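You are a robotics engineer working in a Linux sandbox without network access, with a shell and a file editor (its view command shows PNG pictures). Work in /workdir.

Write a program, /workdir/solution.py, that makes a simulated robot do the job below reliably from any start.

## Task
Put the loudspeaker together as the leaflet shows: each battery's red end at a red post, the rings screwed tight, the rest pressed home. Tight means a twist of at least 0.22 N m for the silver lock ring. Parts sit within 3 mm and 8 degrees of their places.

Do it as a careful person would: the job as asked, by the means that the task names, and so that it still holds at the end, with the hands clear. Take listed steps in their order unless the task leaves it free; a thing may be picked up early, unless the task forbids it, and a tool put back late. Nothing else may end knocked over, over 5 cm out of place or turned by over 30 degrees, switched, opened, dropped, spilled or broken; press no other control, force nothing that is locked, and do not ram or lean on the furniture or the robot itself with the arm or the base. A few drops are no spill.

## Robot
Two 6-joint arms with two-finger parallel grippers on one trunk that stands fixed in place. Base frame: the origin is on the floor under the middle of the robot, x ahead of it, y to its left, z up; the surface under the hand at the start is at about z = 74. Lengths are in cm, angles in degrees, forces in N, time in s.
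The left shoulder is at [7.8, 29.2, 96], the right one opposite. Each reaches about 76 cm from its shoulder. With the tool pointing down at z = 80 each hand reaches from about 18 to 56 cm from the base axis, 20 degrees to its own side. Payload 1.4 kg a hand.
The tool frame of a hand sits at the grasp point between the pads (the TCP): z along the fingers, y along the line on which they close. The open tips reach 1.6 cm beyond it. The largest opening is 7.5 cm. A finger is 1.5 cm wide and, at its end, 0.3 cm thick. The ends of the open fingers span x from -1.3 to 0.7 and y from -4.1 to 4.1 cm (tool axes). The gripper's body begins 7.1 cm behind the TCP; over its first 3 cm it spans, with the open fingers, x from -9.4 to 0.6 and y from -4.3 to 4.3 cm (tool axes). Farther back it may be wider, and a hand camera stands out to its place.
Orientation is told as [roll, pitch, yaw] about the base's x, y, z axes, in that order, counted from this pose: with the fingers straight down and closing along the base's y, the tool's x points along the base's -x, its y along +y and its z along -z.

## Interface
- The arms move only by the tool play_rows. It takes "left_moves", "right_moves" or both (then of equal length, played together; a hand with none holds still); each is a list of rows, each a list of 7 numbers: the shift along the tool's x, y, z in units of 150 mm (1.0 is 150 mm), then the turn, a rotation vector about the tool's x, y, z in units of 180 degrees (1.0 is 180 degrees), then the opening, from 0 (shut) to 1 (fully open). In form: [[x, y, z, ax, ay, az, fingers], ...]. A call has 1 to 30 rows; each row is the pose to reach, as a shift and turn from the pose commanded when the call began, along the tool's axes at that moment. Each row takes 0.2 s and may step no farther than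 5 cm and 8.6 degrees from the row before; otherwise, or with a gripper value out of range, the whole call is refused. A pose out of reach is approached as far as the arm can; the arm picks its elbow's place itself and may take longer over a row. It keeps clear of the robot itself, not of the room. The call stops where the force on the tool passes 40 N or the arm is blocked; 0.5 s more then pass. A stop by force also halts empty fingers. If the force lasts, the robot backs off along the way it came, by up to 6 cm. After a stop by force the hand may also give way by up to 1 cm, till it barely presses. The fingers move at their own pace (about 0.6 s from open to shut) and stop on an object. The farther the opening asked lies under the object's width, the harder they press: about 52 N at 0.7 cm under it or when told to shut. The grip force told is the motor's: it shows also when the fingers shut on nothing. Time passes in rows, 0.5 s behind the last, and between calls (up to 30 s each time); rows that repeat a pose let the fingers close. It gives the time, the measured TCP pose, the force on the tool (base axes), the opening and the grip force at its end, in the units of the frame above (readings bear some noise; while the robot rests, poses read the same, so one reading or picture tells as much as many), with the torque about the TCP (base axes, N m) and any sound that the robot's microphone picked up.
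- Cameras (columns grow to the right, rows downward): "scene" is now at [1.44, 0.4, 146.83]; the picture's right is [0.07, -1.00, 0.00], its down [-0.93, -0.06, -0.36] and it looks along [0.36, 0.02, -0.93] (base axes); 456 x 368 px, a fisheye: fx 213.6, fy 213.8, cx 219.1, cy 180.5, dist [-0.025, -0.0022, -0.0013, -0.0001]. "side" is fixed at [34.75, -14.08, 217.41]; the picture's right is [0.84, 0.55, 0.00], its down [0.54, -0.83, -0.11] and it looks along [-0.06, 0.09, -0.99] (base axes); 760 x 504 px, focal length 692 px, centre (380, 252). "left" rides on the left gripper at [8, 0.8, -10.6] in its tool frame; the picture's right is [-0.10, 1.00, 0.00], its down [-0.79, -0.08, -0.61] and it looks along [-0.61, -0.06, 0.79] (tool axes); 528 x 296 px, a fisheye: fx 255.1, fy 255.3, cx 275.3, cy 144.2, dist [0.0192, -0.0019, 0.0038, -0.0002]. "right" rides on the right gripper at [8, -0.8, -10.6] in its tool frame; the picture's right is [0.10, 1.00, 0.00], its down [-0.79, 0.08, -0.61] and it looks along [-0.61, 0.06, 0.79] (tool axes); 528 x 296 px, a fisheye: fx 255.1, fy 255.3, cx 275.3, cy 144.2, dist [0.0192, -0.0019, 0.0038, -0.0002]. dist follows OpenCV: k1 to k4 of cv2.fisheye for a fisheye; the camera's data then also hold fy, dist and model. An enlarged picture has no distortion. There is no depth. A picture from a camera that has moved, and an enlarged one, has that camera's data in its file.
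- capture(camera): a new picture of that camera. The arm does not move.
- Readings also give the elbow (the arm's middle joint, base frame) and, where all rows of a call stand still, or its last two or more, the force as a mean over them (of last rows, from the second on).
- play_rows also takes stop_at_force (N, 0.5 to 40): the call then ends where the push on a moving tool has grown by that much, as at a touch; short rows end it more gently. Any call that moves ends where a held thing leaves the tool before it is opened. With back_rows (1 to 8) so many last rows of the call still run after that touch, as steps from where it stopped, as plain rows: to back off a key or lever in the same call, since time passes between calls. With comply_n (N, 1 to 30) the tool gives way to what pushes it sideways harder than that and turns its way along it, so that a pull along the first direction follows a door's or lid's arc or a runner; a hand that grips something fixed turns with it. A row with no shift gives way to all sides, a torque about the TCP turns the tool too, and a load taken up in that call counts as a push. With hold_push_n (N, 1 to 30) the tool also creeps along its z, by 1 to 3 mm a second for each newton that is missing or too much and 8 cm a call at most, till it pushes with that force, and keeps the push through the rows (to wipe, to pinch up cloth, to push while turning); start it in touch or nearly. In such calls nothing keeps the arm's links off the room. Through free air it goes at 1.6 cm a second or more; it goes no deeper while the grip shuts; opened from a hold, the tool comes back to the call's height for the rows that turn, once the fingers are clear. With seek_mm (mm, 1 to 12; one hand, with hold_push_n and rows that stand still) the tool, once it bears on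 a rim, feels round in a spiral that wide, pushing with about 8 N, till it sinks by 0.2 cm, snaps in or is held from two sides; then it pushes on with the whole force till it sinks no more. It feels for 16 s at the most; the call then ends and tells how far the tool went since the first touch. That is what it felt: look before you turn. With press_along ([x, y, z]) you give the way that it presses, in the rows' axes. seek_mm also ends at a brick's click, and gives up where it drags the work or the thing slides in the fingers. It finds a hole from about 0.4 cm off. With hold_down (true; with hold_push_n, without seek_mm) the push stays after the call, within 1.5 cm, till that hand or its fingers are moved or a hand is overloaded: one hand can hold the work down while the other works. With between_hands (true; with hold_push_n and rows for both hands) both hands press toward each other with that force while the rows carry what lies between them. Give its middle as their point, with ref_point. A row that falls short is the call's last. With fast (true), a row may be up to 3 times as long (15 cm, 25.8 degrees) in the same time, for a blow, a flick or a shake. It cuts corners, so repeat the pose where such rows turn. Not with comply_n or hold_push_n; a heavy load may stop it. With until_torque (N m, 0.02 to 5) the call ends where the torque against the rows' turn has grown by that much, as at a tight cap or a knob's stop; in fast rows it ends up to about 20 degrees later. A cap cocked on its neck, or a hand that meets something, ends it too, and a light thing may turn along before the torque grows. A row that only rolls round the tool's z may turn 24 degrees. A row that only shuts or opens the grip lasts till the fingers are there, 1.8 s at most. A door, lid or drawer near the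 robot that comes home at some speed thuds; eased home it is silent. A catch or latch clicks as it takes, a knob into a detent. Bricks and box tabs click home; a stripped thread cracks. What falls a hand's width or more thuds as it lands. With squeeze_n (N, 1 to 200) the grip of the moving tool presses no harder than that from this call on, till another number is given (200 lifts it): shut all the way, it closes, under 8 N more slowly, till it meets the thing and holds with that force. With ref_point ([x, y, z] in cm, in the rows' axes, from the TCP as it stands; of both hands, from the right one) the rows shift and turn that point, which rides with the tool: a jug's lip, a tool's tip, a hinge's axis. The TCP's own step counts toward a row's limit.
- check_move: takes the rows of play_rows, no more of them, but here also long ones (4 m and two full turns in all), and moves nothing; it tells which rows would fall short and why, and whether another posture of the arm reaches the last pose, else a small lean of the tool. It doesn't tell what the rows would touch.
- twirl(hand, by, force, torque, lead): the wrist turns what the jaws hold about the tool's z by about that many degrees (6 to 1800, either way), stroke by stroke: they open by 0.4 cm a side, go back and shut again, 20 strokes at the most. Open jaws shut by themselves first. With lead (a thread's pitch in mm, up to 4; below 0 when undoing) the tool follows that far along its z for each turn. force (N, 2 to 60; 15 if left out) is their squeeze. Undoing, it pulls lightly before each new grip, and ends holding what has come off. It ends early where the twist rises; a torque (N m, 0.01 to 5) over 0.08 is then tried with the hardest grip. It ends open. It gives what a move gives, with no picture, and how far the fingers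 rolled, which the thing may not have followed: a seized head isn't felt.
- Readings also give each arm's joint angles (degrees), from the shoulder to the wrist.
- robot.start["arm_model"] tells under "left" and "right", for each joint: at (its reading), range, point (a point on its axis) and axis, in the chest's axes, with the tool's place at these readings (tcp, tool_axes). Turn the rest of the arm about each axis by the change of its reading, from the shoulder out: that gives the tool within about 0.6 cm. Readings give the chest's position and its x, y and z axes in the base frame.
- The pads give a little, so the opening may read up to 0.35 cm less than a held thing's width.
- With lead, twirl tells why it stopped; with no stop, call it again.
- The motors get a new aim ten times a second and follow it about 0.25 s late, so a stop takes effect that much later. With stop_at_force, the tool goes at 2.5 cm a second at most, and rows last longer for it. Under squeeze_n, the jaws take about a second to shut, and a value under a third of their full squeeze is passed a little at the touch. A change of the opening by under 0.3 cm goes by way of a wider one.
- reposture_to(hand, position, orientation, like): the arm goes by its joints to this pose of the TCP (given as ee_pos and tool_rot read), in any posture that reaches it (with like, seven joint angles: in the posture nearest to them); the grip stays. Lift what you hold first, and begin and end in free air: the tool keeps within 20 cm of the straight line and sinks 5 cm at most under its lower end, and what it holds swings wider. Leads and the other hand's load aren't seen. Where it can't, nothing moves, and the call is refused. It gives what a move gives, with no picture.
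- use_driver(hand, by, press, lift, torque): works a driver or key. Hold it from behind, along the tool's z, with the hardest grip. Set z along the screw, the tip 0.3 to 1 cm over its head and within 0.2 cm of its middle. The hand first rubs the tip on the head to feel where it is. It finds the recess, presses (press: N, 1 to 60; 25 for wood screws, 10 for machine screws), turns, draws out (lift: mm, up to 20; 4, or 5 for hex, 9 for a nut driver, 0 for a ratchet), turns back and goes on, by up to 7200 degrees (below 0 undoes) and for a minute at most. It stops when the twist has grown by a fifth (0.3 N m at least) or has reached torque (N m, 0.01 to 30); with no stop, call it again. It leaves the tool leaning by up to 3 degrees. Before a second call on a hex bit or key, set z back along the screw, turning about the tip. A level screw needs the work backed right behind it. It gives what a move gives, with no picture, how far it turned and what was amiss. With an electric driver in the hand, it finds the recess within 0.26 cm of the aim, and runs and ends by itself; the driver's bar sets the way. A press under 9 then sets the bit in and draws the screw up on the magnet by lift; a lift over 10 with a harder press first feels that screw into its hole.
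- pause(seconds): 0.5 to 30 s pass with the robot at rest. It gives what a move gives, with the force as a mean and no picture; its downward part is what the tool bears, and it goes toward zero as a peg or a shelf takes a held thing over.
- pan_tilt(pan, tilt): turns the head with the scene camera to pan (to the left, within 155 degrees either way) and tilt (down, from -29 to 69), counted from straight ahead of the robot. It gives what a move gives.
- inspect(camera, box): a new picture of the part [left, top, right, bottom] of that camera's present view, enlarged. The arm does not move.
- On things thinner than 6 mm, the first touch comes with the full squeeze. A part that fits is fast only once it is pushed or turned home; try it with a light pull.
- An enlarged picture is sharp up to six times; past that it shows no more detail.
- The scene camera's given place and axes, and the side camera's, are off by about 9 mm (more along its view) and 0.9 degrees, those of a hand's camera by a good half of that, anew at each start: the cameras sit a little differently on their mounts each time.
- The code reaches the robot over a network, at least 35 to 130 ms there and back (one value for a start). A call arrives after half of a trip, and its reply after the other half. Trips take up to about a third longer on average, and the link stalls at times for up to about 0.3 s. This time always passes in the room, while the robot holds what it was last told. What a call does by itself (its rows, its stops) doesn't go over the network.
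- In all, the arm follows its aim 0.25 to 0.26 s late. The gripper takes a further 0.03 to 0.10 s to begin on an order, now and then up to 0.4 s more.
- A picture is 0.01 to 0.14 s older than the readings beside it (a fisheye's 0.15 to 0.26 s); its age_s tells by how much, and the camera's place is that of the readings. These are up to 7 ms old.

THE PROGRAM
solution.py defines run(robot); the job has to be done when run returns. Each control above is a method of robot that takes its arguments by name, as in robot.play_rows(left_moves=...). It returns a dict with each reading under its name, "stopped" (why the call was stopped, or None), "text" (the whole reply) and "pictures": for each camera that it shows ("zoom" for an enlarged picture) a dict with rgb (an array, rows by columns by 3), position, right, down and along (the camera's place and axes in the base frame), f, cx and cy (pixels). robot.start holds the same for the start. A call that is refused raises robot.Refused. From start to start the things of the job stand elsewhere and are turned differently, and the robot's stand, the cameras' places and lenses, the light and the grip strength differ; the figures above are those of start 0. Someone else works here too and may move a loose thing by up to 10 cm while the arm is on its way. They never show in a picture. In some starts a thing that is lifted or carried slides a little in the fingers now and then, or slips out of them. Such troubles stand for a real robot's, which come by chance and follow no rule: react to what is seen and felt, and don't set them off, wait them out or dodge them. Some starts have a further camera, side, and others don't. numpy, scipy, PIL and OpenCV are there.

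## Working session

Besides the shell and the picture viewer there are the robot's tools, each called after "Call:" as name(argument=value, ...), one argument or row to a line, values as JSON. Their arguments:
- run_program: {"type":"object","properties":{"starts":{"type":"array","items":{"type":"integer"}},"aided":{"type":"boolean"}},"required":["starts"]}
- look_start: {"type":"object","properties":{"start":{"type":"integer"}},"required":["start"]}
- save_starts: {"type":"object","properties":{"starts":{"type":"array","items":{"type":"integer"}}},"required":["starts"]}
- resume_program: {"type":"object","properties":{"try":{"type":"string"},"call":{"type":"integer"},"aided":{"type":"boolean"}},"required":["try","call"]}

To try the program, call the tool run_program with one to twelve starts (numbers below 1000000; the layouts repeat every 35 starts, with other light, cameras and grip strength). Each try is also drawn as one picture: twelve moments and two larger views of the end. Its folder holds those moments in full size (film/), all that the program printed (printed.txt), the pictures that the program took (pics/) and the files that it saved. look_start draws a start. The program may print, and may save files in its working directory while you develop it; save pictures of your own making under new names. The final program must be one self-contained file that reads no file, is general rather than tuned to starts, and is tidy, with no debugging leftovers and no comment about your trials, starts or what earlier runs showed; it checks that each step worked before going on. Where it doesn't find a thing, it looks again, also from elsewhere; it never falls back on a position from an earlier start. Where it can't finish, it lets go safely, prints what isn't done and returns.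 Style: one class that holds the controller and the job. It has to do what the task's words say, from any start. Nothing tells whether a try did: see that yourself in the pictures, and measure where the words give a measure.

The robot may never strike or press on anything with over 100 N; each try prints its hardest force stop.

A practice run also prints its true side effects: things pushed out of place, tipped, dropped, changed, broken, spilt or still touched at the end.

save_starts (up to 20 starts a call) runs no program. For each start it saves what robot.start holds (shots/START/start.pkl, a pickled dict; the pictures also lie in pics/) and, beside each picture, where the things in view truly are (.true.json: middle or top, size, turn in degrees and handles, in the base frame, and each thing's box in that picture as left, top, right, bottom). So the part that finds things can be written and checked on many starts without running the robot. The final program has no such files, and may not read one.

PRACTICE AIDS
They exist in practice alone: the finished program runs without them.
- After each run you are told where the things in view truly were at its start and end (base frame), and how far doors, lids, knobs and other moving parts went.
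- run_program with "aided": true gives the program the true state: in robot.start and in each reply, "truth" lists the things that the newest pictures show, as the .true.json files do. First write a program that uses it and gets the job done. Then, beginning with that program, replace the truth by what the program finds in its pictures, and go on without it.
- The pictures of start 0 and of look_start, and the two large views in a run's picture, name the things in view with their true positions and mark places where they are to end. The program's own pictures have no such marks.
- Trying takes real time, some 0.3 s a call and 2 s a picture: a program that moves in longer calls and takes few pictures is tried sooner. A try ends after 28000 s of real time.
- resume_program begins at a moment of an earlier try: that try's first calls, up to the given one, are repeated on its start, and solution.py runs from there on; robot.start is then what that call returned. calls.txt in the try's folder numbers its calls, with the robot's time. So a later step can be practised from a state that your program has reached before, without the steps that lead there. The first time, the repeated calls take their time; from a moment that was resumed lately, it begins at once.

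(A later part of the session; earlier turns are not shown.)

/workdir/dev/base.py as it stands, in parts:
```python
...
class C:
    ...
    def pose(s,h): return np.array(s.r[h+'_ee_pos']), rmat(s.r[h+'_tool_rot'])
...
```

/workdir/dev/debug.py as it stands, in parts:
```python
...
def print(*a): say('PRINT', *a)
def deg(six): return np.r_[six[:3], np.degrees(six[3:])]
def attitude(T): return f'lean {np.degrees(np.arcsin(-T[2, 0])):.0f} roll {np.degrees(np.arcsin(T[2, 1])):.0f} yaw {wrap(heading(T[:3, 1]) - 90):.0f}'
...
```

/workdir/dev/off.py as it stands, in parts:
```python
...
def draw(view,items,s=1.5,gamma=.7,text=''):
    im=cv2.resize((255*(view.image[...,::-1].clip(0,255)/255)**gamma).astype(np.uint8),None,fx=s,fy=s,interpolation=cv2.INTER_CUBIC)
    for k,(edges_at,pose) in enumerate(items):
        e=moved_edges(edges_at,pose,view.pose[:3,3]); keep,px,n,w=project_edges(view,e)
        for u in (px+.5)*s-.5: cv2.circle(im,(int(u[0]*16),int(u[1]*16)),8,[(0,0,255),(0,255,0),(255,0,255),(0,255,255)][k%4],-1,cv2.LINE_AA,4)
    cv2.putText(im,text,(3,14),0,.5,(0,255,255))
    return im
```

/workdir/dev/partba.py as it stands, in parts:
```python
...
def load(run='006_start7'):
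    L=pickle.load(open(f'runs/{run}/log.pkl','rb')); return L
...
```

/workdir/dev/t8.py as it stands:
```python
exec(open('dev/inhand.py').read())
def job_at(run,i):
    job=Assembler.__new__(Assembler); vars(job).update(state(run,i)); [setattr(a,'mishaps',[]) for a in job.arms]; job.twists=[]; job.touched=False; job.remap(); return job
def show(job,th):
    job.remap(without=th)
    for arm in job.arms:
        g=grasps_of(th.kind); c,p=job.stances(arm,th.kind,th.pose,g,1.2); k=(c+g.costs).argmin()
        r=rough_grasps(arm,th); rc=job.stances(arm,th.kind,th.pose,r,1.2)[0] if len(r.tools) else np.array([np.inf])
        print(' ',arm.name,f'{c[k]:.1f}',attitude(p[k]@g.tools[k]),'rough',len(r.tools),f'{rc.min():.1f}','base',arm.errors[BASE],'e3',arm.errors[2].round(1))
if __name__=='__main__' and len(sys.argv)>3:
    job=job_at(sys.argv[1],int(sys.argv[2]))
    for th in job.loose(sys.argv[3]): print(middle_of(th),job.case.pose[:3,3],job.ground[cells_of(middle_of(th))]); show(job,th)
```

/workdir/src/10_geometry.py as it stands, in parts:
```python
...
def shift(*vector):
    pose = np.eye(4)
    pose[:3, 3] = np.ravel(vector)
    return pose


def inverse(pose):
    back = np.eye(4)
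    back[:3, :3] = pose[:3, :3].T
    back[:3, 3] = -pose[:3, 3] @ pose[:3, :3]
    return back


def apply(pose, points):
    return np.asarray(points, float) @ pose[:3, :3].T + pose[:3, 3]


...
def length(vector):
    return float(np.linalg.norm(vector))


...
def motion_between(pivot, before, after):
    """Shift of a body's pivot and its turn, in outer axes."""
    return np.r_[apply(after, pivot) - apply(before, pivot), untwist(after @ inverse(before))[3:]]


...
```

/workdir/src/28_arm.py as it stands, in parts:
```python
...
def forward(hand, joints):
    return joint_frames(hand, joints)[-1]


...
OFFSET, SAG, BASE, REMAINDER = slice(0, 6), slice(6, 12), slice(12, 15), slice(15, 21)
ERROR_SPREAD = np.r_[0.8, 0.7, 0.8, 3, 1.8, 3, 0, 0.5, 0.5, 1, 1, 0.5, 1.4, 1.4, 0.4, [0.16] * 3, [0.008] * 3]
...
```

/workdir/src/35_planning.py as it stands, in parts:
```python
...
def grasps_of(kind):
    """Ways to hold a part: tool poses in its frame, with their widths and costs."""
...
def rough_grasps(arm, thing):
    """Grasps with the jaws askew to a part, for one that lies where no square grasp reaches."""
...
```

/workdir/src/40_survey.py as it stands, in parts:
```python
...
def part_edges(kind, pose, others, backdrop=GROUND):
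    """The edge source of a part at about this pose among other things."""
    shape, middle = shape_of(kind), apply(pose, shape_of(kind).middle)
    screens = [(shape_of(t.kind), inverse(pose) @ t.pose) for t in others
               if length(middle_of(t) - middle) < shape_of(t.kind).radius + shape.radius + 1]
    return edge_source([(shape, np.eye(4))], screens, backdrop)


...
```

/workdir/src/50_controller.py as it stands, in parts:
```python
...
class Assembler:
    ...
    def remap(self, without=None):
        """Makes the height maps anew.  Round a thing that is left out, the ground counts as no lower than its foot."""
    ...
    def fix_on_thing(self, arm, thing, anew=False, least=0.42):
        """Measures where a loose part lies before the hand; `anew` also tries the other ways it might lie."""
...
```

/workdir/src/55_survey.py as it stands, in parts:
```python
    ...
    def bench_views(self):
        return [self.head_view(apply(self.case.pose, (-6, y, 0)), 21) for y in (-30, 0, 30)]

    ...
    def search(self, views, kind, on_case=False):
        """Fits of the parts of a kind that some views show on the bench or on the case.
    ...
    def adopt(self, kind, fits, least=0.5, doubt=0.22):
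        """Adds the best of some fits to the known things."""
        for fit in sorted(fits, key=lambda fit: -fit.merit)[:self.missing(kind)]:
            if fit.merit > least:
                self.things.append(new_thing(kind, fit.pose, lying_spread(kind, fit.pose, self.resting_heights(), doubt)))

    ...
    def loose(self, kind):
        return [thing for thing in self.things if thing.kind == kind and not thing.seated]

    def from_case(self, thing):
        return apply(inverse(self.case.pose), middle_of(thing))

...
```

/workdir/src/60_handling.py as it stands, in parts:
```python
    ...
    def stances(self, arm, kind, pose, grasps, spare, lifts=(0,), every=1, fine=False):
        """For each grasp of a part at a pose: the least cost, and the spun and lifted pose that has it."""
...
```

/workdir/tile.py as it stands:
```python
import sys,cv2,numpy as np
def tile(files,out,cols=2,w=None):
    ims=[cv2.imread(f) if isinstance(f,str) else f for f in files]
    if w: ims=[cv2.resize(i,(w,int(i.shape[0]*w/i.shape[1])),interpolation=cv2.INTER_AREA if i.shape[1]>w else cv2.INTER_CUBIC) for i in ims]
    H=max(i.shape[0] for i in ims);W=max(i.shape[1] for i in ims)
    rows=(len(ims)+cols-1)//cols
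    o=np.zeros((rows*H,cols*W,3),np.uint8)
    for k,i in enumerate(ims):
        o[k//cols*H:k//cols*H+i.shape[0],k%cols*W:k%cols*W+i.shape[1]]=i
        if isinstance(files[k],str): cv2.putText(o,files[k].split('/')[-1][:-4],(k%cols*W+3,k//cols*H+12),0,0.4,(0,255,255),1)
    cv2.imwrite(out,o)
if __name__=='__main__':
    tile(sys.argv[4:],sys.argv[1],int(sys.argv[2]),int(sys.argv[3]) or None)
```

```bash
cd /workdir; grep -E "^(70[89]|71[0-9]|72[0-5]) " runs/024_start73/joints.txt | sed 's/  */ /g' | cut -c1-260; cd runs/024_start73; ls pics | grep "^7[0-3].*png" | tr '\n' ' '; python3 ../../tile.py /workdir/v.png 3 500 f193.jpg f194.jpg $(ls pics/72*png pics/73*png | head -1); cat /workdir/src/28_arm.py
```

```text
708 r drive 23 from [ 32.39 64.14 -36.83 -75.34 -10. -5.3 ] first [ 0. -2.37 -2.02 2.88 0.01 -0.63] aim [-63.83 -69.27 58.77 60.97 10.09 9.74] got [-63.34 -68.66 58.29 61.43 9.34 8.99] F [ 5. -1. 3.]
709 l drive 26 from [ 32.81 -0.03 18.91 -13.16 -1.29 -5.2 ] first [-2.42 4.87 -4.86 -3.57 1.67 1.58] aim [-38.14 77.44 -75.07 -54.76 20.22 18.6 ] got [-38.38 75.1 -73.51 -55.03 20.5 19. ] F [ 2. -1. 2.]
711 l drive 12 from [ -5.57 75.08 -54.6 -68.19 19.21 13.8 ] first [ 0.33 -2.03 -2.58 2.61 0.01 -0.6 ] aim [-0.23 6.41 -3.46 -1.08 1.15 1.23] got [-0.19 5.67 -5.89 0.53 1.51 0.89] F [ 1. -1. 2.]
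713 l drive 5 from [ -5.75 80.74 -60.49 -67.66 20.73 14.69] first [-0. -2.22 2.92 -1.73 -0.6 -0.64] aim [ 0.32 -3. 6.38 -3.57 -0.78 -0.92] got [ 0.12 -3.25 8.86 -4.28 -0.14 -0.19] F [-11. 1. 0.]
714 l stroke 3 from [ -5.63 77.5 -51.64 -71.94 20.59 14.51] first [-0. -3.44 -0.08 -2.74 1.44 -0.06] aim [-0. 1.98 -0.08 -0.47 -0.91 -0.06] got [ 0.02 -0.1 1.94 -1.45 -0.38 0.09] F [-12. 1. 2.]
715 l stroke 3 from [ -5.61 77.39 -49.69 -73.39 20.2 14.6 ] first [-0. 0.15 -2.74 -2.12 -0. -0.06] aim [-0. 0.15 -0.08 0.15 -0. -0.06] got [-0.09 -0.44 0.9 -0.63 0.09 0. ] F [-4. 1. -0.]
716 l drive 5 from [ -5.7 76.95 -48.79 -74.02 20.29 14.6 ] first [-0. 4.1 -4.43 2.05 0.55 -0.61] aim [ 0.31 10.67 -15.63 6.49 0.63 -0.84] got [ 0.15 11.42 -15.18 7.07 0.01 -0.41] F [ 9. -2. -2.]
717 l stroke 3 from [ -5.56 88.37 -63.97 -66.95 20.3 14.2 ] first [-0. -6.3 -0.13 -2.52 1.4 -0.06] aim [-0. -1.04 -0.13 -0.25 -0.98 -0.06] got [-0.03 -2.63 -1.12 -0.87 -0.51 0.01] F [2. 0. 1.]
718 l stroke 3 from [ -5.59 85.74 -65.09 -67.82 19.79 14.2 ] first [-0. -3.37 -0.13 -1.41 1.8 -0.06] aim [-0. 2.22 -0.13 1.18 -0.34 -0.06] got [-0.1 1.48 0.32 1.14 0.41 -0. ] F [-3. -0. 1.]
719 l stroke 3 from [ -5.69 87.22 -64.78 -66.68 20.21 14.2 ] first [-0. -4.81 -0.13 -2.82 1.6 -0.06] aim [-0. 0.45 -0.13 -0.55 -0.55 -0.06] got [ 0.09 -0.56 -0.74 -0.62 -0. 0. ] F [ 0. -0. 2.]
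724 l drive 5 from [ -5.61 90.24 -71.68 -66.41 19.83 14.19] first [-0. -5.63 7.27 -2.85 -0.04 -0.06] aim [ -0. -11.84 14.87 -4.23 -0.04 -0.06] got [ -0. -11.4 13.54 -6.96 0.05 0.12] F [1. 0. 0.]
706_zoom.png 707_zoom.png 711_zoom.png 713_zoom.png 719_zoom.png 722_zoom.png 729_zoom.png 

# ---------------------------------------------------------------- the arms

SIDES = {'left': 1, 'right': -1}
TOOL_DOWN = np.diag([-1.0, 1, -1, 1])
WRIST = np.array([-4.4, 0, -16.63])
LINKS = [((6, 0, 96), Z), ((2, 0, 0), Y), ((0, 0, 26.4), Y), ((24.5, 0, 6), Y), ((0, 0, -7.4), X), ((0, 0, 0), Z)]
JOINT_LOW = np.array([-100, -80, -68, -176, -86, -116])
JOINT_HIGH = np.array([100, 110, 80, -4, 86, 116])
JOINT_STOPS = np.array([(-140, -87, -87, -177.6, -87.6, -117.6), (140, 117, 84.5, -2.4, 87.6, 117.6)])


def joint_frames(hand, joints):
    """The frame behind each joint, and last the tool's, for one set of angles or a stack of them."""
    pose, frames = shift(0, 30 * SIDES[hand], 0), []
    for (link, axis), joint in zip(LINKS, np.radians(joints).T):
        cross = np.zeros((4, 4))
        cross[:3, :3] = np.cross(np.eye(3), axis)
        pose = pose @ (shift(link) + np.multiply.outer(np.sin(joint), cross)
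                       + np.multiply.outer(1 - np.cos(joint), cross @ cross))
        frames.append(pose)
    return frames + [pose @ TOOL_DOWN @ shift(-WRIST)]


def forward(hand, joints):
    return joint_frames(hand, joints)[-1]


def solve_joints(hand, tools):
    """Joint angles for a tool pose or a stack of them; the elbow reads too straight where out of reach."""
    wrist = tools[..., :3, 3] + tools[..., :3, :3] @ WRIST - [6, 30 * SIDES[hand], 96]
    pan = np.arctan2(wrist[..., 1], wrist[..., 0])
    axes, cos, sin = tools[..., :3, :3] * [-1, 1, -1], np.cos(pan)[..., None], np.sin(pan)[..., None]
    out, across = cos * axes[..., 0, :] + sin * axes[..., 1, :], cos * axes[..., 1, :] - sin * axes[..., 0, :]
    pitch = np.arctan2(out[..., 2], axes[..., 2, 2])
    roll, spin = -np.arcsin(across[..., 2].clip(-1, 1)), np.arctan2(across[..., 0], across[..., 1])
    x = np.hypot(wrist[..., 0], wrist[..., 1]) - 2 + 7.4 * np.sin(pitch)
    z = wrist[..., 2] + 7.4 * np.cos(pitch)
    upper, fore = 26.4, np.hypot(24.5, 6)
    bend = np.arccos(((x * x + z * z - upper ** 2 - fore ** 2) / (2 * upper * fore)).clip(-1, 1))
    shoulder = np.arctan2(x, z) - np.arctan2(fore * np.sin(bend), upper + fore * np.cos(bend))
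    elbow = bend - np.arctan2(24.5, 6)
    return np.degrees(np.stack([pan, shoulder, elbow, pitch - shoulder - elbow, roll, spin], -1))


def read_joints(reply, hand):
    """The joint angles of a reply, refined by the tool's place, which is told more finely."""
    told, side = reply[hand + '_joint angles'], SIDES[hand]
    joints = np.array([-side * told[0], told[1], told[3] - 90, told[4] - 90, side * (told[5] - 90), side * told[6]])
    point = forward(hand, joints)[:3, 3]
    effects = np.radians(jacobian(hand, joints, point)[:3])
    return joints + effects.T @ np.linalg.solve(effects @ effects.T + 0.01 * np.eye(3), reply[hand + '_ee_pos'] - point)


def tool_attitude(yaw, tilt, roll=0.0):
    """The tool facing `yaw`, its fingers swung forward by `tilt` from straight down."""
    return turn(Z, yaw) @ turn(Y, -tilt) @ turn(X, roll) @ TOOL_DOWN


# What is unknown about an arm: joint offsets, sag under its weight, the place of its base, and a
# remainder (shift and turn of the tool) that holds only near the present posture.
OFFSET, SAG, BASE, REMAINDER = slice(0, 6), slice(6, 12), slice(12, 15), slice(15, 21)
ERROR_SPREAD = np.r_[0.8, 0.7, 0.8, 3, 1.8, 3, 0, 0.5, 0.5, 1, 1, 0.5, 1.4, 1.4, 0.4, [0.16] * 3, [0.008] * 3]
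STIFFNESS = np.radians([80, 80, 80, 10, 10, 10])
GIVE = 0.03  # cm a newton that a pushing tool reads lower than it is
MOST_WOUND = 11.0  # degrees by which a pushing tool may trail its command for long
LEARNING = np.array([0.4, 0.3, 0.3, 0.7, 0.7, 0.7])
RUN_UP = np.array([0.3, 0.85, 0.6, 0.65, 0.65, 0.65])


def burden(joints):
    """The weight that each joint bears, in rough shares."""
    shoulder, elbow, pitch = np.radians(np.cumsum(joints[..., 1:4], -1)).T
    roll, spin = np.radians(joints[..., 4:]).T
    return np.array([0 * spin, np.sin(shoulder), np.cos(elbow), -np.sin(pitch), -np.sin(roll) * np.cos(pitch),
                     np.sin(pitch) * np.sin(spin)]).T


def friction(joints):
    """How far each joint trails its command."""
    return np.array([0.28, 0.6, 0.5, 0.55, 0.5, 0.5]) + np.array([0, 1.0, 0.25, 0, 0, 0]) * np.abs(burden(joints))


def joint_errors(arm, joints):
    return arm.errors[OFFSET] + arm.errors[SAG] * burden(joints)


def true_joints(arm):
    return arm.joints + joint_errors(arm, arm.joints)


def true_tool(arm):
    tool = shift(arm.errors[BASE]) @ forward(arm.name, true_joints(arm))
    return motion_about(tool[:3, 3], arm.errors[REMAINDER]) @ tool


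def true_joints_for(arm, tool):
    return solve_joints(arm.name, shift(-arm.errors[BASE]) @ motion_about(tool[:3, 3], -arm.errors[REMAINDER]) @ tool)


def read_joints_for(arm, tool):
    true = true_joints_for(arm, tool)
    return true - joint_errors(arm, true - joint_errors(arm, true - arm.errors[OFFSET]))


def swung_up(arm, tool, height):
    """The pose from which the shoulder alone lowers the tool by `height` to `tool`."""
    motion = jacobian(arm.name, true_joints_for(arm, tool), tool[:3, 3] - arm.errors[BASE])[:, 1]
    return motion_about(tool[:3, 3], motion * height / motion[2]) @ tool


def jacobian(hand, joints, point):
    """Shift of a point on the tool (cm) and the tool's turn for each radian of each joint."""
    frames = joint_frames(hand, joints)
    axes = [frame[:3, :3] @ axis for frame, (_, axis) in zip(frames, LINKS)]
    return np.array([np.r_[np.cross(axis, point - frame[:3, 3]), axis] for frame, axis in zip(frames, axes)]).T


def joint_effects(arm, point):
    return np.radians(jacobian(arm.name, true_joints(arm), point - arm.errors[BASE]))


def wind_up(effects, force, torque=0.0):
    """By how much the soft joints must be led to give a force, and a torque about the vertical."""
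    return np.degrees(np.r_[np.array(force) / 100, 0, 0, torque] @ effects) / STIFFNESS


def error_effects(arm, point):
    """How each of an arm's errors shifts and turns the hand about a point."""
    per_degree = joint_effects(arm, point)
    remainder = np.eye(6)
    remainder[:3, 3:] = np.cross(np.eye(3), point - true_tool(arm)[:3, 3]).T
    return np.hstack([per_degree, per_degree * burden(arm.joints), np.eye(6, 3), remainder])


def fewest_joints(effects, miss):
    """Joint steps that remove most of a miss (in tolerances), leaving coarse or needless joints alone."""
    scatter = np.array([0.07, 0.2, 0.35, 0.06, 0.06, 0.08])
    best = np.inf, None
    for choice in range(1, 64):
        used = (choice >> np.arange(6)) % 2 == 1
        step = np.zeros(6)
        step[used] = np.linalg.solve(effects[:, used].T @ effects[:, used] + 0.15 * np.eye(used.sum()),
                                     effects[:, used].T @ miss)
        cost = length(miss - effects @ step) ** 2 + length(effects * scatter * used) ** 2 * 0.5
        best = min(best, (cost + 0.15 * step @ step + 0.03 * used.sum(), step), key=lambda item: item[0])
    return best[1]ls: cannot access 'pics/73*png': No such file or directory
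```

View /workdir/v.png

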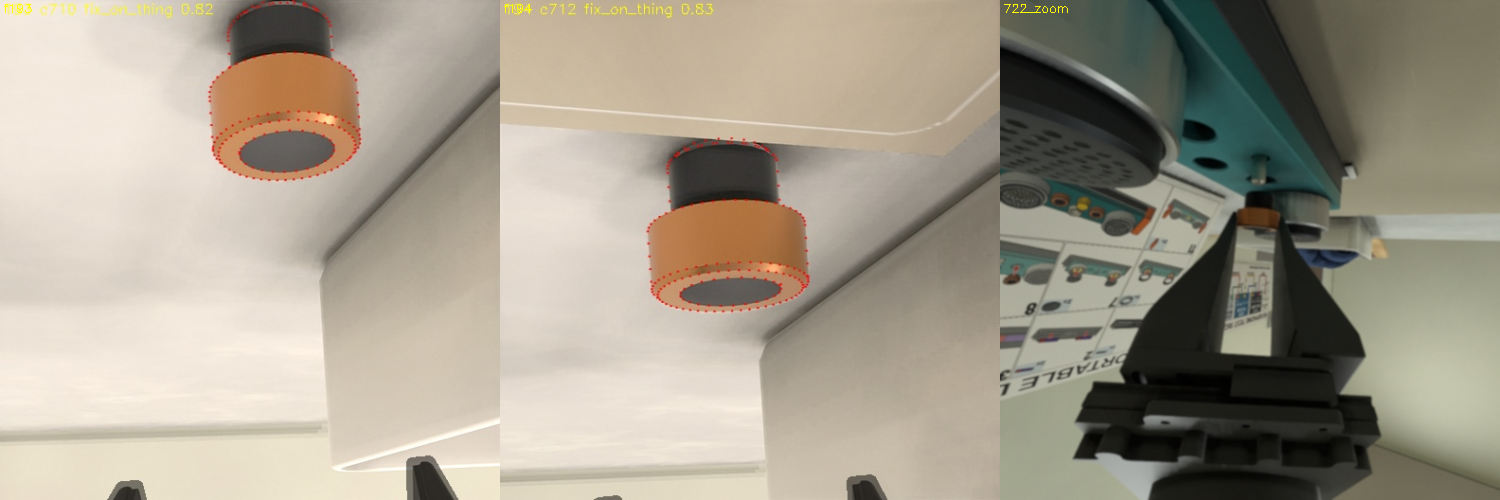

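```bash
cd /workdir; export OMP_NUM_THREADS=1 OPENBLAS_NUM_THREADS=1; cat dev/t30.py; head -12 dev/inhand.py; grep -n "FIXTURES" -A6 src/30_parts.py | head -20; cat > dev/t40.py <<'E'
import sys
exec(open('dev/t8.py').read().split("if __name__")[0])
job=job_at('024_start73',11)
th=job.loose('tweeter')[0]; arm=job.arms[0]
print(job.from_case(th), arm.errors[:15].round(2))
p0=th.pose.copy()
for d in (0,0),(0.4,0),(0.8,0),(0,1.3),(0.8,1.3),(1.2,0),(1.6,0),(2,0):
    th.pose=shift(*d,0)@p0; print(d); job.remap(without=th)
    g=grasps_of(th.kind); c,p=job.stances(arm,th.kind,th.pose,g,1.2); k=(c+g.costs).argmin()
    r=rough_grasps(arm,th); rc=job.stances(arm,th.kind,th.pose,r,1.2,every=36) if len(r.tools) else (np.array([np.inf]),0)
    print(f'  {c[k]:.1f} g {g.costs[k]:.1f}',attitude(p[k]@g.tools[k]),g.tools[k][:3,3].round(2),'rough',len(r.tools),f'{rc[0].min():.1f}', attitude(rc[1][rc[0].argmin()]@r.tools[rc[0].argmin()]) if len(r.tools) else '')
E
python3 dev/t40.py
```

```text
exec(open('dev/t8.py').read().split("if __name__")[0])
def head_views(job,run,nums):
    out=[]
    for n in nums:
        f=f'runs/{run}/pics/{n:03d}_zoom.json'; p=json.load(open(f)); p['rgb']=cv2.imread(f[:-4]+'png')[...,::-1]
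        v=view_of(p); v.image*=job.head.gains; v.pose=job.head.correction@v.pose; mask_convex(v,[PLATFORM],6); out.append(v)
    return out
def why(job,th):
    job.remap(without=th); g=grasps_of(th.kind)
    for arm in job.arms:
        poses=np.array([th.pose@s for s in PARTS[th.kind].spins])
        T=(poses[None]@g.tools[:,None]).reshape(-1,4,4); W=np.repeat(g.widths,len(poses))
        ok=(T[:,2,2]<-.5)&(np.abs(T[:,2,1])<.6); T,W=T[ok],W[ok]
        true=solve_joints(arm.name,shift(-arm.errors[BASE])@T); read=true-joint_errors(arm,true)
        room=np.minimum(read-JOINT_LOW,JOINT_HIGH-read); ok=room.min(1)>2
        T,W,read=T[ok],W[ok],read[ok]
        cr=np.zeros(len(T))
        for w in np.unique(W): cr[W==w]=crowding_cost(arm,job.maps,T[W==w],w,min(w+1.2,7.5))
        print(arm.name,'reach',len(T),'free',np.isfinite(cr).sum())
        R=forward(arm.name,read); x,y,z=np.moveaxis(R[:,:3,:3]@HAND_CORNERS.T+R[:,:3,3:],-2,0)
        pl=np.maximum(x-PLATFORM_FRONT,z-PLATFORM_TOP-.6); body,tips=pl[:,:20].min(1),pl[:,20:].min(1)
        idx=np.flatnonzero(np.isfinite(cr)); idx=idx[np.argsort(-np.minimum(body,tips+2)[idx])]; seen=[]
        for k in idx:
            if all(apart(T[k],T[j])[1]>20 for j in seen):
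                seen.append(k); print(f'   w {W[k]} body {body[k]:.1f} tips {tips[k]:.1f} crowd {cr[k]:.1f}',attitude(T[k]),read[k].round(0),stance_cost(arm,job.maps,T[k:k+1],W[k],1.2))
            if len(seen)>3: break
if __name__=='__main__':
    run='023_start20'; job=job_at(run,5)
    print(job.case.pose[:3,3],[(t.kind,middle_of(t).round(1)) for t in job.loose('woofer')])
    job.things=[t for t in job.things if t.seated or t.kind!='woofer']
    views=head_views(job,run,(10,11,12))
    print([p[:2] for p in likely_places(views,'woofer',job.on_bench(PLAN_GRID))])
    for f in job.search(views,'woofer'): print(f.middle.round(1),f'{f.merit:.2f} sup {f.support:.2f} share {f.share:.2f} len {f.length:.1f} col {f.colour:.2f}',round(angle(f.pose[:3,2],Z)))
    p=np.array([18.1,18,75.5]); f=recognise(views[1],'woofer',p,2,job.resting_heights(),[])
    print(apply(f.pose,shape_of('woofer').middle),f'{f.merit:.2f} sup {f.support:.2f} share {f.share:.2f} len {f.length:.1f} col {f.colour:.2f}',round(angle(f.pose[:3,2],Z)))
    v=look_at(views[1],p,6,.025); v.image[v.usable<.5]*=.6
    cv2.imwrite('v.png',draw(v,[(part_edges('woofer',f.pose,[]),f.pose)],1))
    th=new_thing('woofer',shift(18.1,18,74),covariance(.3,3)); job.things.append(th); why(job,th)
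exec(open('dev/off.py').read())
import zlib
def state(run,i):
    return pickle.loads(zlib.decompress(open(f'runs/{run}/state{i}.pkl','rb').read()))[2]
def shots(run,word,kind):
    calls=[int(l.split()[0]) for l in open(f'runs/{run}/calls.txt') if 'inspect' in l]; files=sorted(glob.glob(f'runs/{run}/pics/*_zoom.json'),key=lambda f:int(f.split('/')[-1].split('_')[0]))
    F=dict(zip(calls,files)); st=state(run,1); hand=None
    for l in open(f'runs/{run}/log.txt'):
        if '] choose ' in l: hand=l.split()[3]
        if word in l and f' {kind} ' in l and int(l.split()[0][1:]) in F:
            f=F[int(l.split()[0][1:])]; p=json.load(open(f)); p['rgb']=cv2.imread(f[:-4]+'png')[...,::-1]
            arm=st['arms'][hand=='right']; v=seen_from(view_of(p),arm.mount); v.image*=arm.gains
11:FIXTURES = [((-21.45, 7.5), (0, 29.9), 0.0), ((-19.1, -18.6), (6.4, 10.6), 0.45), ((-17.0, -16.5), (6.4, 10.6), 0.45),
12-            ((-19.3, -16.3), (0, 1.8), 0.8), ((-1.3, 24), (31.9, 70), 5.6), ((1, 22), (35, 70), 9.0)]
13-
14-
15-def case_solids():
16-    solids = [block(DARK, (5.97, 24.52), 0, 0.38, corner=0.5), block(DARK, (5.97, 21), 0.38, 2.38, corner=0.5),
17-              block(AIR, (5.44, 20.47), 0.38, 2.38, corner=0.24)]
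[10.55 28.02 -0.14] [-0.37  0.05 -2.84 -2.53  1.18  2.17  0.    0.68  0.27  0.37  0.25 -0.09 -2.21 -0.34 -0.39]
(0, 0)
  9.9 g 3.0 lean 54 roll -0 yaw 20 [-1.05  0.    2.65] rough 3000 11.3 lean 50 roll 13 yaw 2
(0.4, 0)
  13.2 g 3.0 lean 54 roll -0 yaw 20 [-1.05  0.    2.65] rough 2628 14.6 lean 50 roll 13 yaw 2
(0.8, 0)
  inf g 3.3 lean -0 roll -0 yaw -0 [-0.05  0.   -0.28] rough 2178 inf lean 56 roll 0 yaw 0
(0, 1.3)
  inf g 3.3 lean -0 roll -0 yaw -0 [-0.05  0.   -0.28] rough 3000 inf lean 53 roll 0 yaw 0
(0.8, 1.3)
  inf g 3.3 lean -0 roll -0 yaw -0 [-0.05  0.   -0.28] rough 2238 inf lean 56 roll 0 yaw 0
(1.2, 0)
  inf g 3.3 lean -0 roll -0 yaw -0 [-0.05  0.   -0.28] rough 1857 inf lean 59 roll 0 yaw 0
(1.6, 0)
  inf g 3.3 lean -0 roll -0 yaw -0 [-0.05  0.   -0.28] rough 1461 inf lean 59 roll 0 yaw 0
(2, 0)
  inf g 3.3 lean -0 roll -0 yaw -0 [-0.05  0.   -0.28] rough 1149 inf lean 59 roll 0 yaw 0
```

```bash
cd /workdir; export OMP_NUM_THREADS=1 OPENBLAS_NUM_THREADS=1; cat > dev/t41.py <<'E'
import sys,re
exec(open('dev/t8.py').read().split("if __name__")[0])
a=np.array([-5.69,87.22,-64.78,-66.68,20.21,14.2])+[0.09,-0.56,-0.74,-0.62,0,0]; b=np.array([-5.61,90.24,-71.68,-66.41,19.83,14.19])
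print(deg(motion_between((0,0,1.5),forward('left',a),forward('left',b))))
# drift of the fingertips across every pinch, against the elbow's angle
rows=[]
for run in sorted(glob.glob('runs/02[1-4]_start*')):
    if not os.path.exists(run+'/joints.txt'): continue
    L=[]
    for l in open(run+'/joints.txt'):
        m=[np.array(x.split(),float) for x in re.findall(r'\[([^\]]*)\]',l)]
        L.append((int(l.split()[0]),l.split()[1],m[0],m[0]+m[3]))
    log=open(run+'/log.txt').read().split('\n')
    for i,l in enumerate(log):
        if re.search(r'\] pick (left|right)',l) or ('grip on' in l and 'missed' in l):
            s=[x for x in log[:i] if '] settle' in x][-1]; c=int(s.split()[0][1:])
            k=max(j for j,x in enumerate(L) if x[0]<=c)
            n=next((x for x in L[k+1:] if x[1]==L[k][1]),None)
            if n is None: continue
            h={'l':'left','r':'right'}[n[1]]
            d=motion_between((0,0,1.5),forward(h,L[k][3]),forward(h,n[2]))[:3]
            err=np.array(re.findall(r'err \[([^\]]*)\]',s)[0].split(),float)[:3]
            rows.append((L[k][3][2],run[5:],c,'MISS '+l.split('on the ')[1][:8] if 'missed' in l else 'ok',d,err,s.split()[3]))
print(len(rows))
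for r in sorted(rows,key=lambda r:r[0]):
    if r[0]<-50 or r[3]!='ok': print(f'{r[0]:.0f}',*r[1:])
E
python3 dev/t41.py
```

```text
Traceback (most recent call last):
  File "/workdir/dev/t41.py", line 4, in <module>
    print(deg(motion_between((0,0,1.5),forward('left',a),forward('left',b))))
          ^^^
NameError: name 'deg' is not defined
```

```bash
cd /workdir; export OMP_NUM_THREADS=1 OPENBLAS_NUM_THREADS=1; sed -i 's/print(deg(motion_between/print((motion_between/' dev/t41.py; python3 dev/t41.py
```

```text
[ 0.77 -0.2  -0.09 -0.01 -0.03 -0.01]
Traceback (most recent call last):
  File "/workdir/dev/t41.py", line 8, in <module>
    if not os.path.exists(run+'/joints.txt'): continue
           ^^
NameError: name 'os' is not defined. Did you forget to import 'os'?
```

```bash
cd /workdir; export OMP_NUM_THREADS=1 OPENBLAS_NUM_THREADS=1; sed -i 's/^import sys,re/import sys,re,os/' dev/t41.py; python3 dev/t41.py
```

```text
[ 0.77 -0.2  -0.09 -0.01 -0.03 -0.01]
607
-71 021_start38 42 MISS tube mis [-0.4   0.84  0.  ] [ 0.32 -0.04 -0.28] 6
-66 024_start73 719 MISS tweeter  [ 0.77 -0.2  -0.09] [0.09 0.06 0.04] 3
-58 023_start21 89 MISS battery  [ 0.08  0.02 -0.6 ] [ 0.23 -0.57  0.84] 6
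-57 021_start39 343 ok [-0.01  0.01 -0.03] [0.03 0.12 0.09] 2
-57 023_start30 41 MISS woofer m [ 0.12 -0.03  0.23] [-0.12  0.05 -0.73] 6
-55 024_start72 288 ok [-0.05 -0.    0.05] [-0.06  0.61 -0.37] 6
-54 024_start73 500 ok [ 0.02  0.04 -0.01] [ 0.03  0.01 -0.1 ] 2
-52 024_start74 312 MISS woofer m [ 0.61 -0.01  0.26] [-0.03 -0.    0.01] 0
-52 023_start25 506 ok [ 0.05 -0.05  0.39] [ 0.05  0.1  -0.01] 1
-52 023_start28 40 ok [ 0.03  0.06 -0.04] [-0.13 -0.04 -0.01] 4
-51 024_start32 1196 ok [-0.15  0.13 -0.38] [-0.12 -0.03  0.03] 6
-50 024_start74 330 ok [-0.01  0.04 -0.03] [ 0.09 -0.02 -0.  ] 2
-49 024_start81 865 MISS bumper m [-0.05 -0.08 -0.13] [0.25 0.14 0.18] 6
-47 024_start71 103 MISS tube mis [0.19 0.03 0.21] [0.45 0.02 2.08] 6
-46 024_start73 446 MISS ring mis [ 0.11 -0.1   0.03] [-0.32  0.28 -1.06] 1
-43 024_start81 888 MISS bumper m [0.03 0.1  0.06] [ 0.01  0.02 -0.07] 6
-34 021_start36 1030 MISS grille m [-0.07 -0.05 -0.07] [-0.06  0.02 -0.08] 2
-33 021_start36 1086 MISS grille m [0.13 0.01 0.15] [-0.01 -0.08 -0.12] 4
-32 021_start47 155 MISS battery  [0.24 0.16 1.16] [0.01 0.06 0.07] 1
-5 021_start51 678 MISS grille m [ 0.41 -0.13  0.26] [-0.06 -0.09  0.06] 5
6 024_start74 107 MISS battery  [-0.03  0.12 -0.12] [-0.01  0.05  0.04] 2
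15 023_start29 91 MISS battery  [-0.03  0.08  0.02] [ 0.03 -0.02 -0.02] 1
16 023_start29 109 MISS battery  [-0.05  0.02 -0.11] [ 0.02  0.04 -0.02] 1
41 024_start77 686 MISS grille m [ 0.13  0.32 -0.02] [ 0.01 -0.04  0.05] 2
54 021_start51 524 MISS grille m [0.38 0.22 0.22] [ 0.03 -0.02  0.01] 2
```

```bash
cd /workdir; export OMP_NUM_THREADS=1 OPENBLAS_NUM_THREADS=1; cat dev/sub.py; cat dev/off.py | head -20; cat > dev/t42.py <<'E'
import sys,re,os
exec(open('dev/t8.py').read().split("if __name__")[0])
def picture(run,call):
    calls=[int(l.split()[0]) for l in open(f'runs/{run}/calls.txt') if 'inspect' in l]; files=sorted(glob.glob(f'runs/{run}/pics/*_zoom.json'),key=lambda f:int(f.split('/')[-1].split('_')[0]))
    f=dict(zip(calls,files))[call]; p=json.load(open(f)); p['rgb']=cv2.imread(f[:-4]+'png')[...,::-1]; return p
def joints_at(run,call,h):
    for l in open(f'runs/{run}/joints.txt'):
        if int(l.split()[0])<=call and l.split()[1]==h[0]:
            m=[np.array(x.split(),float) for x in re.findall(r'\[([^\]]*)\]',l)]; j=m[0]+m[3]
    return j
class Fake:
    def __init__(s,run,calls): s.run,s.calls=run,list(calls)
    def inspect(s,**k): return {'pictures':{'zoom':picture(s.run,s.calls.pop(0))}}
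if __name__=='__main__':
    run='024_start71'; job=job_at(run,0); job.things=[t for t in job.things if t.kind!='tube']
    job.robot=Fake(run,(10,11,12)); views=job.bench_views()
    fits=job.search(views,'tube')
    for f in fits: print(apply(inverse(job.case.pose),f.middle).round(1),f'{f.merit:.2f} sup {f.support:.2f} col {f.colour:.2f}',f.pose[:3,2].round(2))
    best=min(fits,key=lambda f:length(apply(inverse(job.case.pose),f.middle)-[12.4,-2.8,0])); ims=[]
    _j=judged
    def judged(view,kind,fit):
        fit=_j(view,kind,fit); print(f'    m {fit.merit:.2f} sup {fit.support:.2f} col {fit.colour:.2f} len {fit.length:.1f}',fit.pose[:3,2].round(2)); LAST.append((fit,view)); return fit
    for call,step,h in (81,0,'left'),(94,0,'right'),(980,12,'left'):
        job=job_at(run,step); job.things=[t for t in job.things if t.kind!='tube']; job.adopt('tube',[best],0); th=job.loose('tube')[0]
        arm=job.arms[h=='right']; arm.joints=joints_at(run,call,h); arm.width=4.2; job.robot=Fake(run,[call]); LAST=[]
        arm.errors[REMAINDER]=0; arm.doubt[REMAINDER]=0; arm.doubt[:,REMAINDER]=0; arm.doubt[REMAINDER,REMAINDER]=np.diag(ERROR_SPREAD[REMAINDER]**2)
        try: job.fix_on_thing(arm,th,anew=True); print(call,'ok',job.from_case(th))
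        except Setback as e: print(call,e)
        f,v=max(LAST,key=lambda x:x[0].merit); ims.append(cv2.resize(draw(v,[(part_edges('tube',f.pose,[]),f.pose)],1),(520,520)))
    cv2.imwrite('v.png',np.hstack(ims))
E
python3 dev/t42.py
```

```text
def sub(f,a,b,n=1):
    f='/workdir/'+f; s=open(f).read(); assert a in s,(f,a); open(f,'w').write(s.replace(a,b,n))
def between(f,a,b,new):
    f='/workdir/'+f; s=open(f).read(); i=s.index(a); j=s.index(b,i) if b else len(s); open(f,'w').write(s[:i]+new+s[j:])
import pickle,json,time,sys,glob
for f in sorted(glob.glob('/workdir/src/[1-8]*.py')):
    pass
exec(compile(''.join(open(f).read() for f in sorted(glob.glob('/workdir/src/*.py'))),'solution.py','exec'))
np.set_printoptions(precision=2,suppress=True,linewidth=170)
sys.path.insert(0,'/workdir')
from tile import tile
def from_truth(t,K):
    kind=t['name'].split()[-1]; s=shape_of(kind); c=np.array(t['centre'])
    if kind=='battery': R=turn(Z,t['yaw'])@turn(Y,90)
    elif kind in('board','baffle'): R=turn(Z,t['yaw']+90)
    else:
        R=turn(Z,t['yaw']+90*(kind=='bumper')); d=c-K; out=np.array([np.sign(d[0]+7),0,0]) if abs(d[0]+7)-14.5>abs(d[1])-30 else np.array([0,np.sign(d[1]),0])
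        R=R@turn(X,t['tilt']) if kind=='bumper' and t['tilt']>60 else turn(np.cross(Z,out),t['tilt'])@R
    return new_thing(kind,shift(c)@R@shift(-s.middle),covariance(.3,3))
def attitude(T): return f'lean {np.degrees(np.arcsin(-T[2, 0])):.0f} roll {np.degrees(np.arcsin(T[2, 1])):.0f} yaw {wrap(heading(T[:3, 1]) - 90):.0f}'
def truths(s):
    th={}
    for f in glob.glob(f'/workdir/shots/{s}/pics/*.true.json'):
        for t in json.load(open(f))['things']: th[(t['name'],tuple(t['centre']))]=t
[-22.3  28.4  -0. ] 0.39 sup 0.42 col 0.93 [0.01 0.01 1.  ]
[-21.5 -28.5   0.8] 0.39 sup 0.54 col 0.80 [-0.95  0.04 -0.31]
[  8.6 -15.6  -0.2] 0.35 sup 0.44 col 0.96 [0.27 0.95 0.14]
[15.7 19.3  2.1] 0.37 sup 0.46 col 0.99 [ 0.52 -0.84  0.17]
[ 9.1 -3.8 -0.2] 0.36 sup 0.76 col 0.48 [ 0.   -0.01 -1.  ]
[ 17.3 -21.    2.3] 0.47 sup 0.58 col 1.00 [ 0.16  0.98 -0.1 ]
[10.7 -8.  -0.2] 0.19 sup 0.34 col 0.96 [-0.08 -0.99  0.14]
[-18.3  -9.3   0.9] 0.35 sup 0.56 col 0.87 [0.88 0.45 0.15]
[-18.3  -7.3   0.9] 0.30 sup 0.50 col 0.94 [ 0.99 -0.02  0.14]
    m -0.21 sup 0.01 col 0.75 len 22.1 [ 0.   -0.01 -1.  ]
    m 0.01 sup 0.09 col 1.00 len 25.0 [-0.81 -0.57  0.12]
    m 0.04 sup 0.13 col 1.00 len 22.7 [0.79 0.58 0.19]
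    m -0.13 sup 0.09 col 0.76 len 22.7 [0.39 0.9  0.19]
    m -0.08 sup 0.05 col 0.84 len 22.7 [-0.04 -0.11  0.99]
    m -0.19 sup 0.01 col 0.79 len 23.2 [ 0.04  0.09 -1.  ]
    m 0.06 sup 0.20 col 0.99 len 23.2 [ 0.81  0.58 -0.07]
    m 0.01 sup 0.14 col 0.99 len 23.6 [0.74 0.56 0.38]
    m -0.02 sup 0.11 col 0.91 len 24.1 [-0.77 -0.61 -0.18]
81 the tube is not where it was
    m -0.13 sup 0.09 col 0.79 len 22.5 [ 0.01 -0.01 -1.  ]
    m 0.14 sup 0.25 col 0.96 len 23.8 [-0.7   0.71  0.12]
    m 0.04 sup 0.18 col 0.92 len 24.4 [-0.22  0.96  0.16]
    m 0.09 sup 0.21 col 0.95 len 23.2 [-0.91 -0.42  0.07]
    m 0.05 sup 0.15 col 0.85 len 21.5 [-0.06  0.02  1.  ]
    m -0.03 sup 0.18 col 0.84 len 17.5 [ 0.03 -0.05 -1.  ]
    m 0.22 sup 0.33 col 0.96 len 24.1 [-0.5   0.81  0.3 ]
    m 0.22 sup 0.34 col 0.96 len 23.9 [-0.56  0.78  0.29]
    m 0.12 sup 0.23 col 0.96 len 23.7 [-0.76  0.65  0.02]
    m 0.04 sup 0.14 col 0.96 len 24.3 [ 0.59 -0.75 -0.29]
94 the tube is not where it was
    m -0.18 sup 0.03 col 0.77 len 20.4 [ 0.   -0.01 -1.  ]
    m 0.10 sup 0.17 col 0.95 len 19.5 [-0.99 -0.02  0.15]
    m 0.01 sup 0.08 col 0.97 len 20.4 [0.99 0.02 0.17]
    m -0.18 sup 0.06 col 0.72 len 20.1 [ 0.03 -0.14 -0.99]
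    m -0.03 sup 0.08 col 0.78 len 22.0 [-0.03  0.14  0.99]
    m 0.10 sup 0.17 col 0.95 len 19.4 [-0.99 -0.03  0.15]
    m 0.08 sup 0.15 col 0.96 len 19.6 [-0.99 -0.04  0.16]
    m 0.03 sup 0.08 col 0.99 len 21.5 [-0.99 -0.03 -0.16]
    m -0.04 sup 0.02 col 0.98 len 21.1 [-0.91 -0.09  0.41]
    m 0.08 sup 0.14 col 0.97 len 20.8 [ 0.98  0.03 -0.17]
980 the tube is not where it was
```

```bash
cd /workdir; export OMP_NUM_THREADS=1 OPENBLAS_NUM_THREADS=1; sed -i 's/Fake(run,(10,11,12))/Fake(run,(86,87,88))/' dev/t42.py; python3 dev/t42.py
```

```text
[-22.3  28.4   0. ] 0.39 sup 0.43 col 0.93 [0.01 0.01 1.  ]
[-21.5 -28.4   0.7] 0.39 sup 0.55 col 0.80 [-0.95 -0.02 -0.3 ]
[15.7 19.2  2.1] 0.38 sup 0.45 col 0.99 [ 0.51 -0.84  0.17]
[ 17.6 -19.5   2.9] 0.49 sup 0.59 col 1.00 [-0.17 -0.98  0.14]
[-18.3  -9.3   0.9] 0.36 sup 0.55 col 0.87 [0.88 0.46 0.15]
[12.4 -2.8 -0.2] 0.45 sup 0.74 col 0.92 [-0.27  0.95  0.14]
[-26.9 -11.3  -0.2] 0.17 sup 0.36 col 0.98 [ 0.04 -0.99  0.17]
    m 0.38 sup 0.60 col 0.69 len 23.8 [-0.28  0.95  0.15]
    m 0.22 sup 0.28 col 0.99 len 24.5 [-0.83 -0.54  0.15]
    m 0.15 sup 0.20 col 0.99 len 23.8 [0.82 0.55 0.16]
    m 0.38 sup 0.60 col 0.68 len 23.7 [-0.28  0.95  0.15]
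    m -0.05 sup 0.16 col 0.78 len 24.4 [-0.01  0.03 -1.  ]
    m -0.01 sup 0.12 col 0.87 len 23.3 [ 0.07 -0.1   0.99]
    m 0.39 sup 0.60 col 0.69 len 23.9 [-0.28  0.95  0.15]
    m 0.11 sup 0.31 col 0.69 len 24.2 [-0.33  0.85  0.41]
    m 0.23 sup 0.46 col 0.67 len 23.5 [-0.22  0.97  0.06]
    m 0.06 sup 0.29 col 0.66 len 27.8 [ 0.26 -0.96 -0.11]
81 the tube is not where it was
    m 0.54 sup 0.61 col 0.96 len 24.2 [-0.27  0.95  0.15]
    m 0.55 sup 0.62 col 0.96 len 24.2 [-0.27  0.95  0.15]
    m 0.22 sup 0.30 col 0.94 len 26.6 [0.84 0.53 0.14]
    m 0.23 sup 0.31 col 0.95 len 23.8 [-0.69  0.71  0.16]
    m -0.04 sup 0.21 col 0.77 len 24.6 [ 0.05  0.02 -1.  ]
    m 0.05 sup 0.18 col 0.80 len 23.3 [-0.06 -0.04  1.  ]
    m 0.19 sup 0.30 col 0.91 len 22.9 [ 0.3  -0.94 -0.16]
94 ok [12.44 -2.67 -0.16]
    m 0.41 sup 0.64 col 0.68 len 23.4 [-0.28  0.95  0.16]
    m 0.42 sup 0.65 col 0.67 len 23.6 [-0.28  0.95  0.16]
    m 0.21 sup 0.26 col 1.00 len 24.9 [-0.86 -0.48  0.15]
    m 0.08 sup 0.26 col 0.84 len 24.3 [-0.    0.03 -1.  ]
    m 0.17 sup 0.17 col 0.99 len 23.2 [ 0.05 -0.13  0.99]
    m 0.09 sup 0.33 col 0.63 len 24.2 [-0.28  0.96  0.05]
    m 0.06 sup 0.27 col 0.71 len 24.5 [-0.23  0.91  0.36]
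    m 0.28 sup 0.53 col 0.64 len 24.0 [-0.3   0.95  0.12]
    m 0.21 sup 0.44 col 0.69 len 31.0 [ 0.23 -0.95 -0.19]
980 the tube is not where it was
```

View /workdir/v.png

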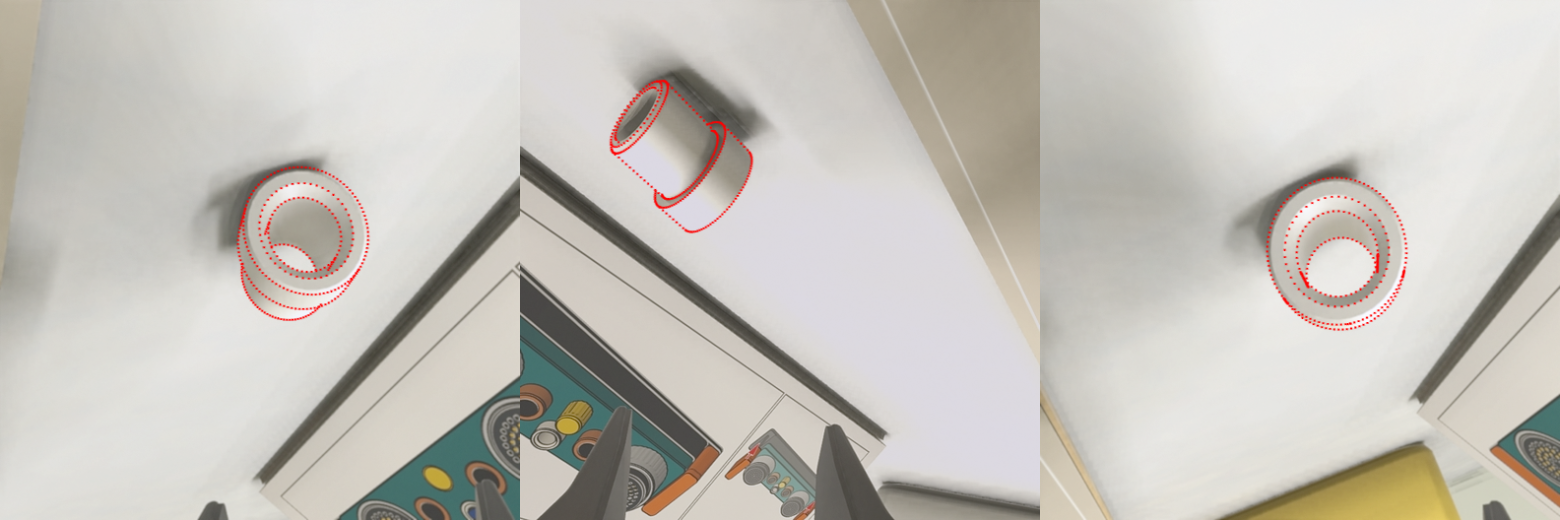

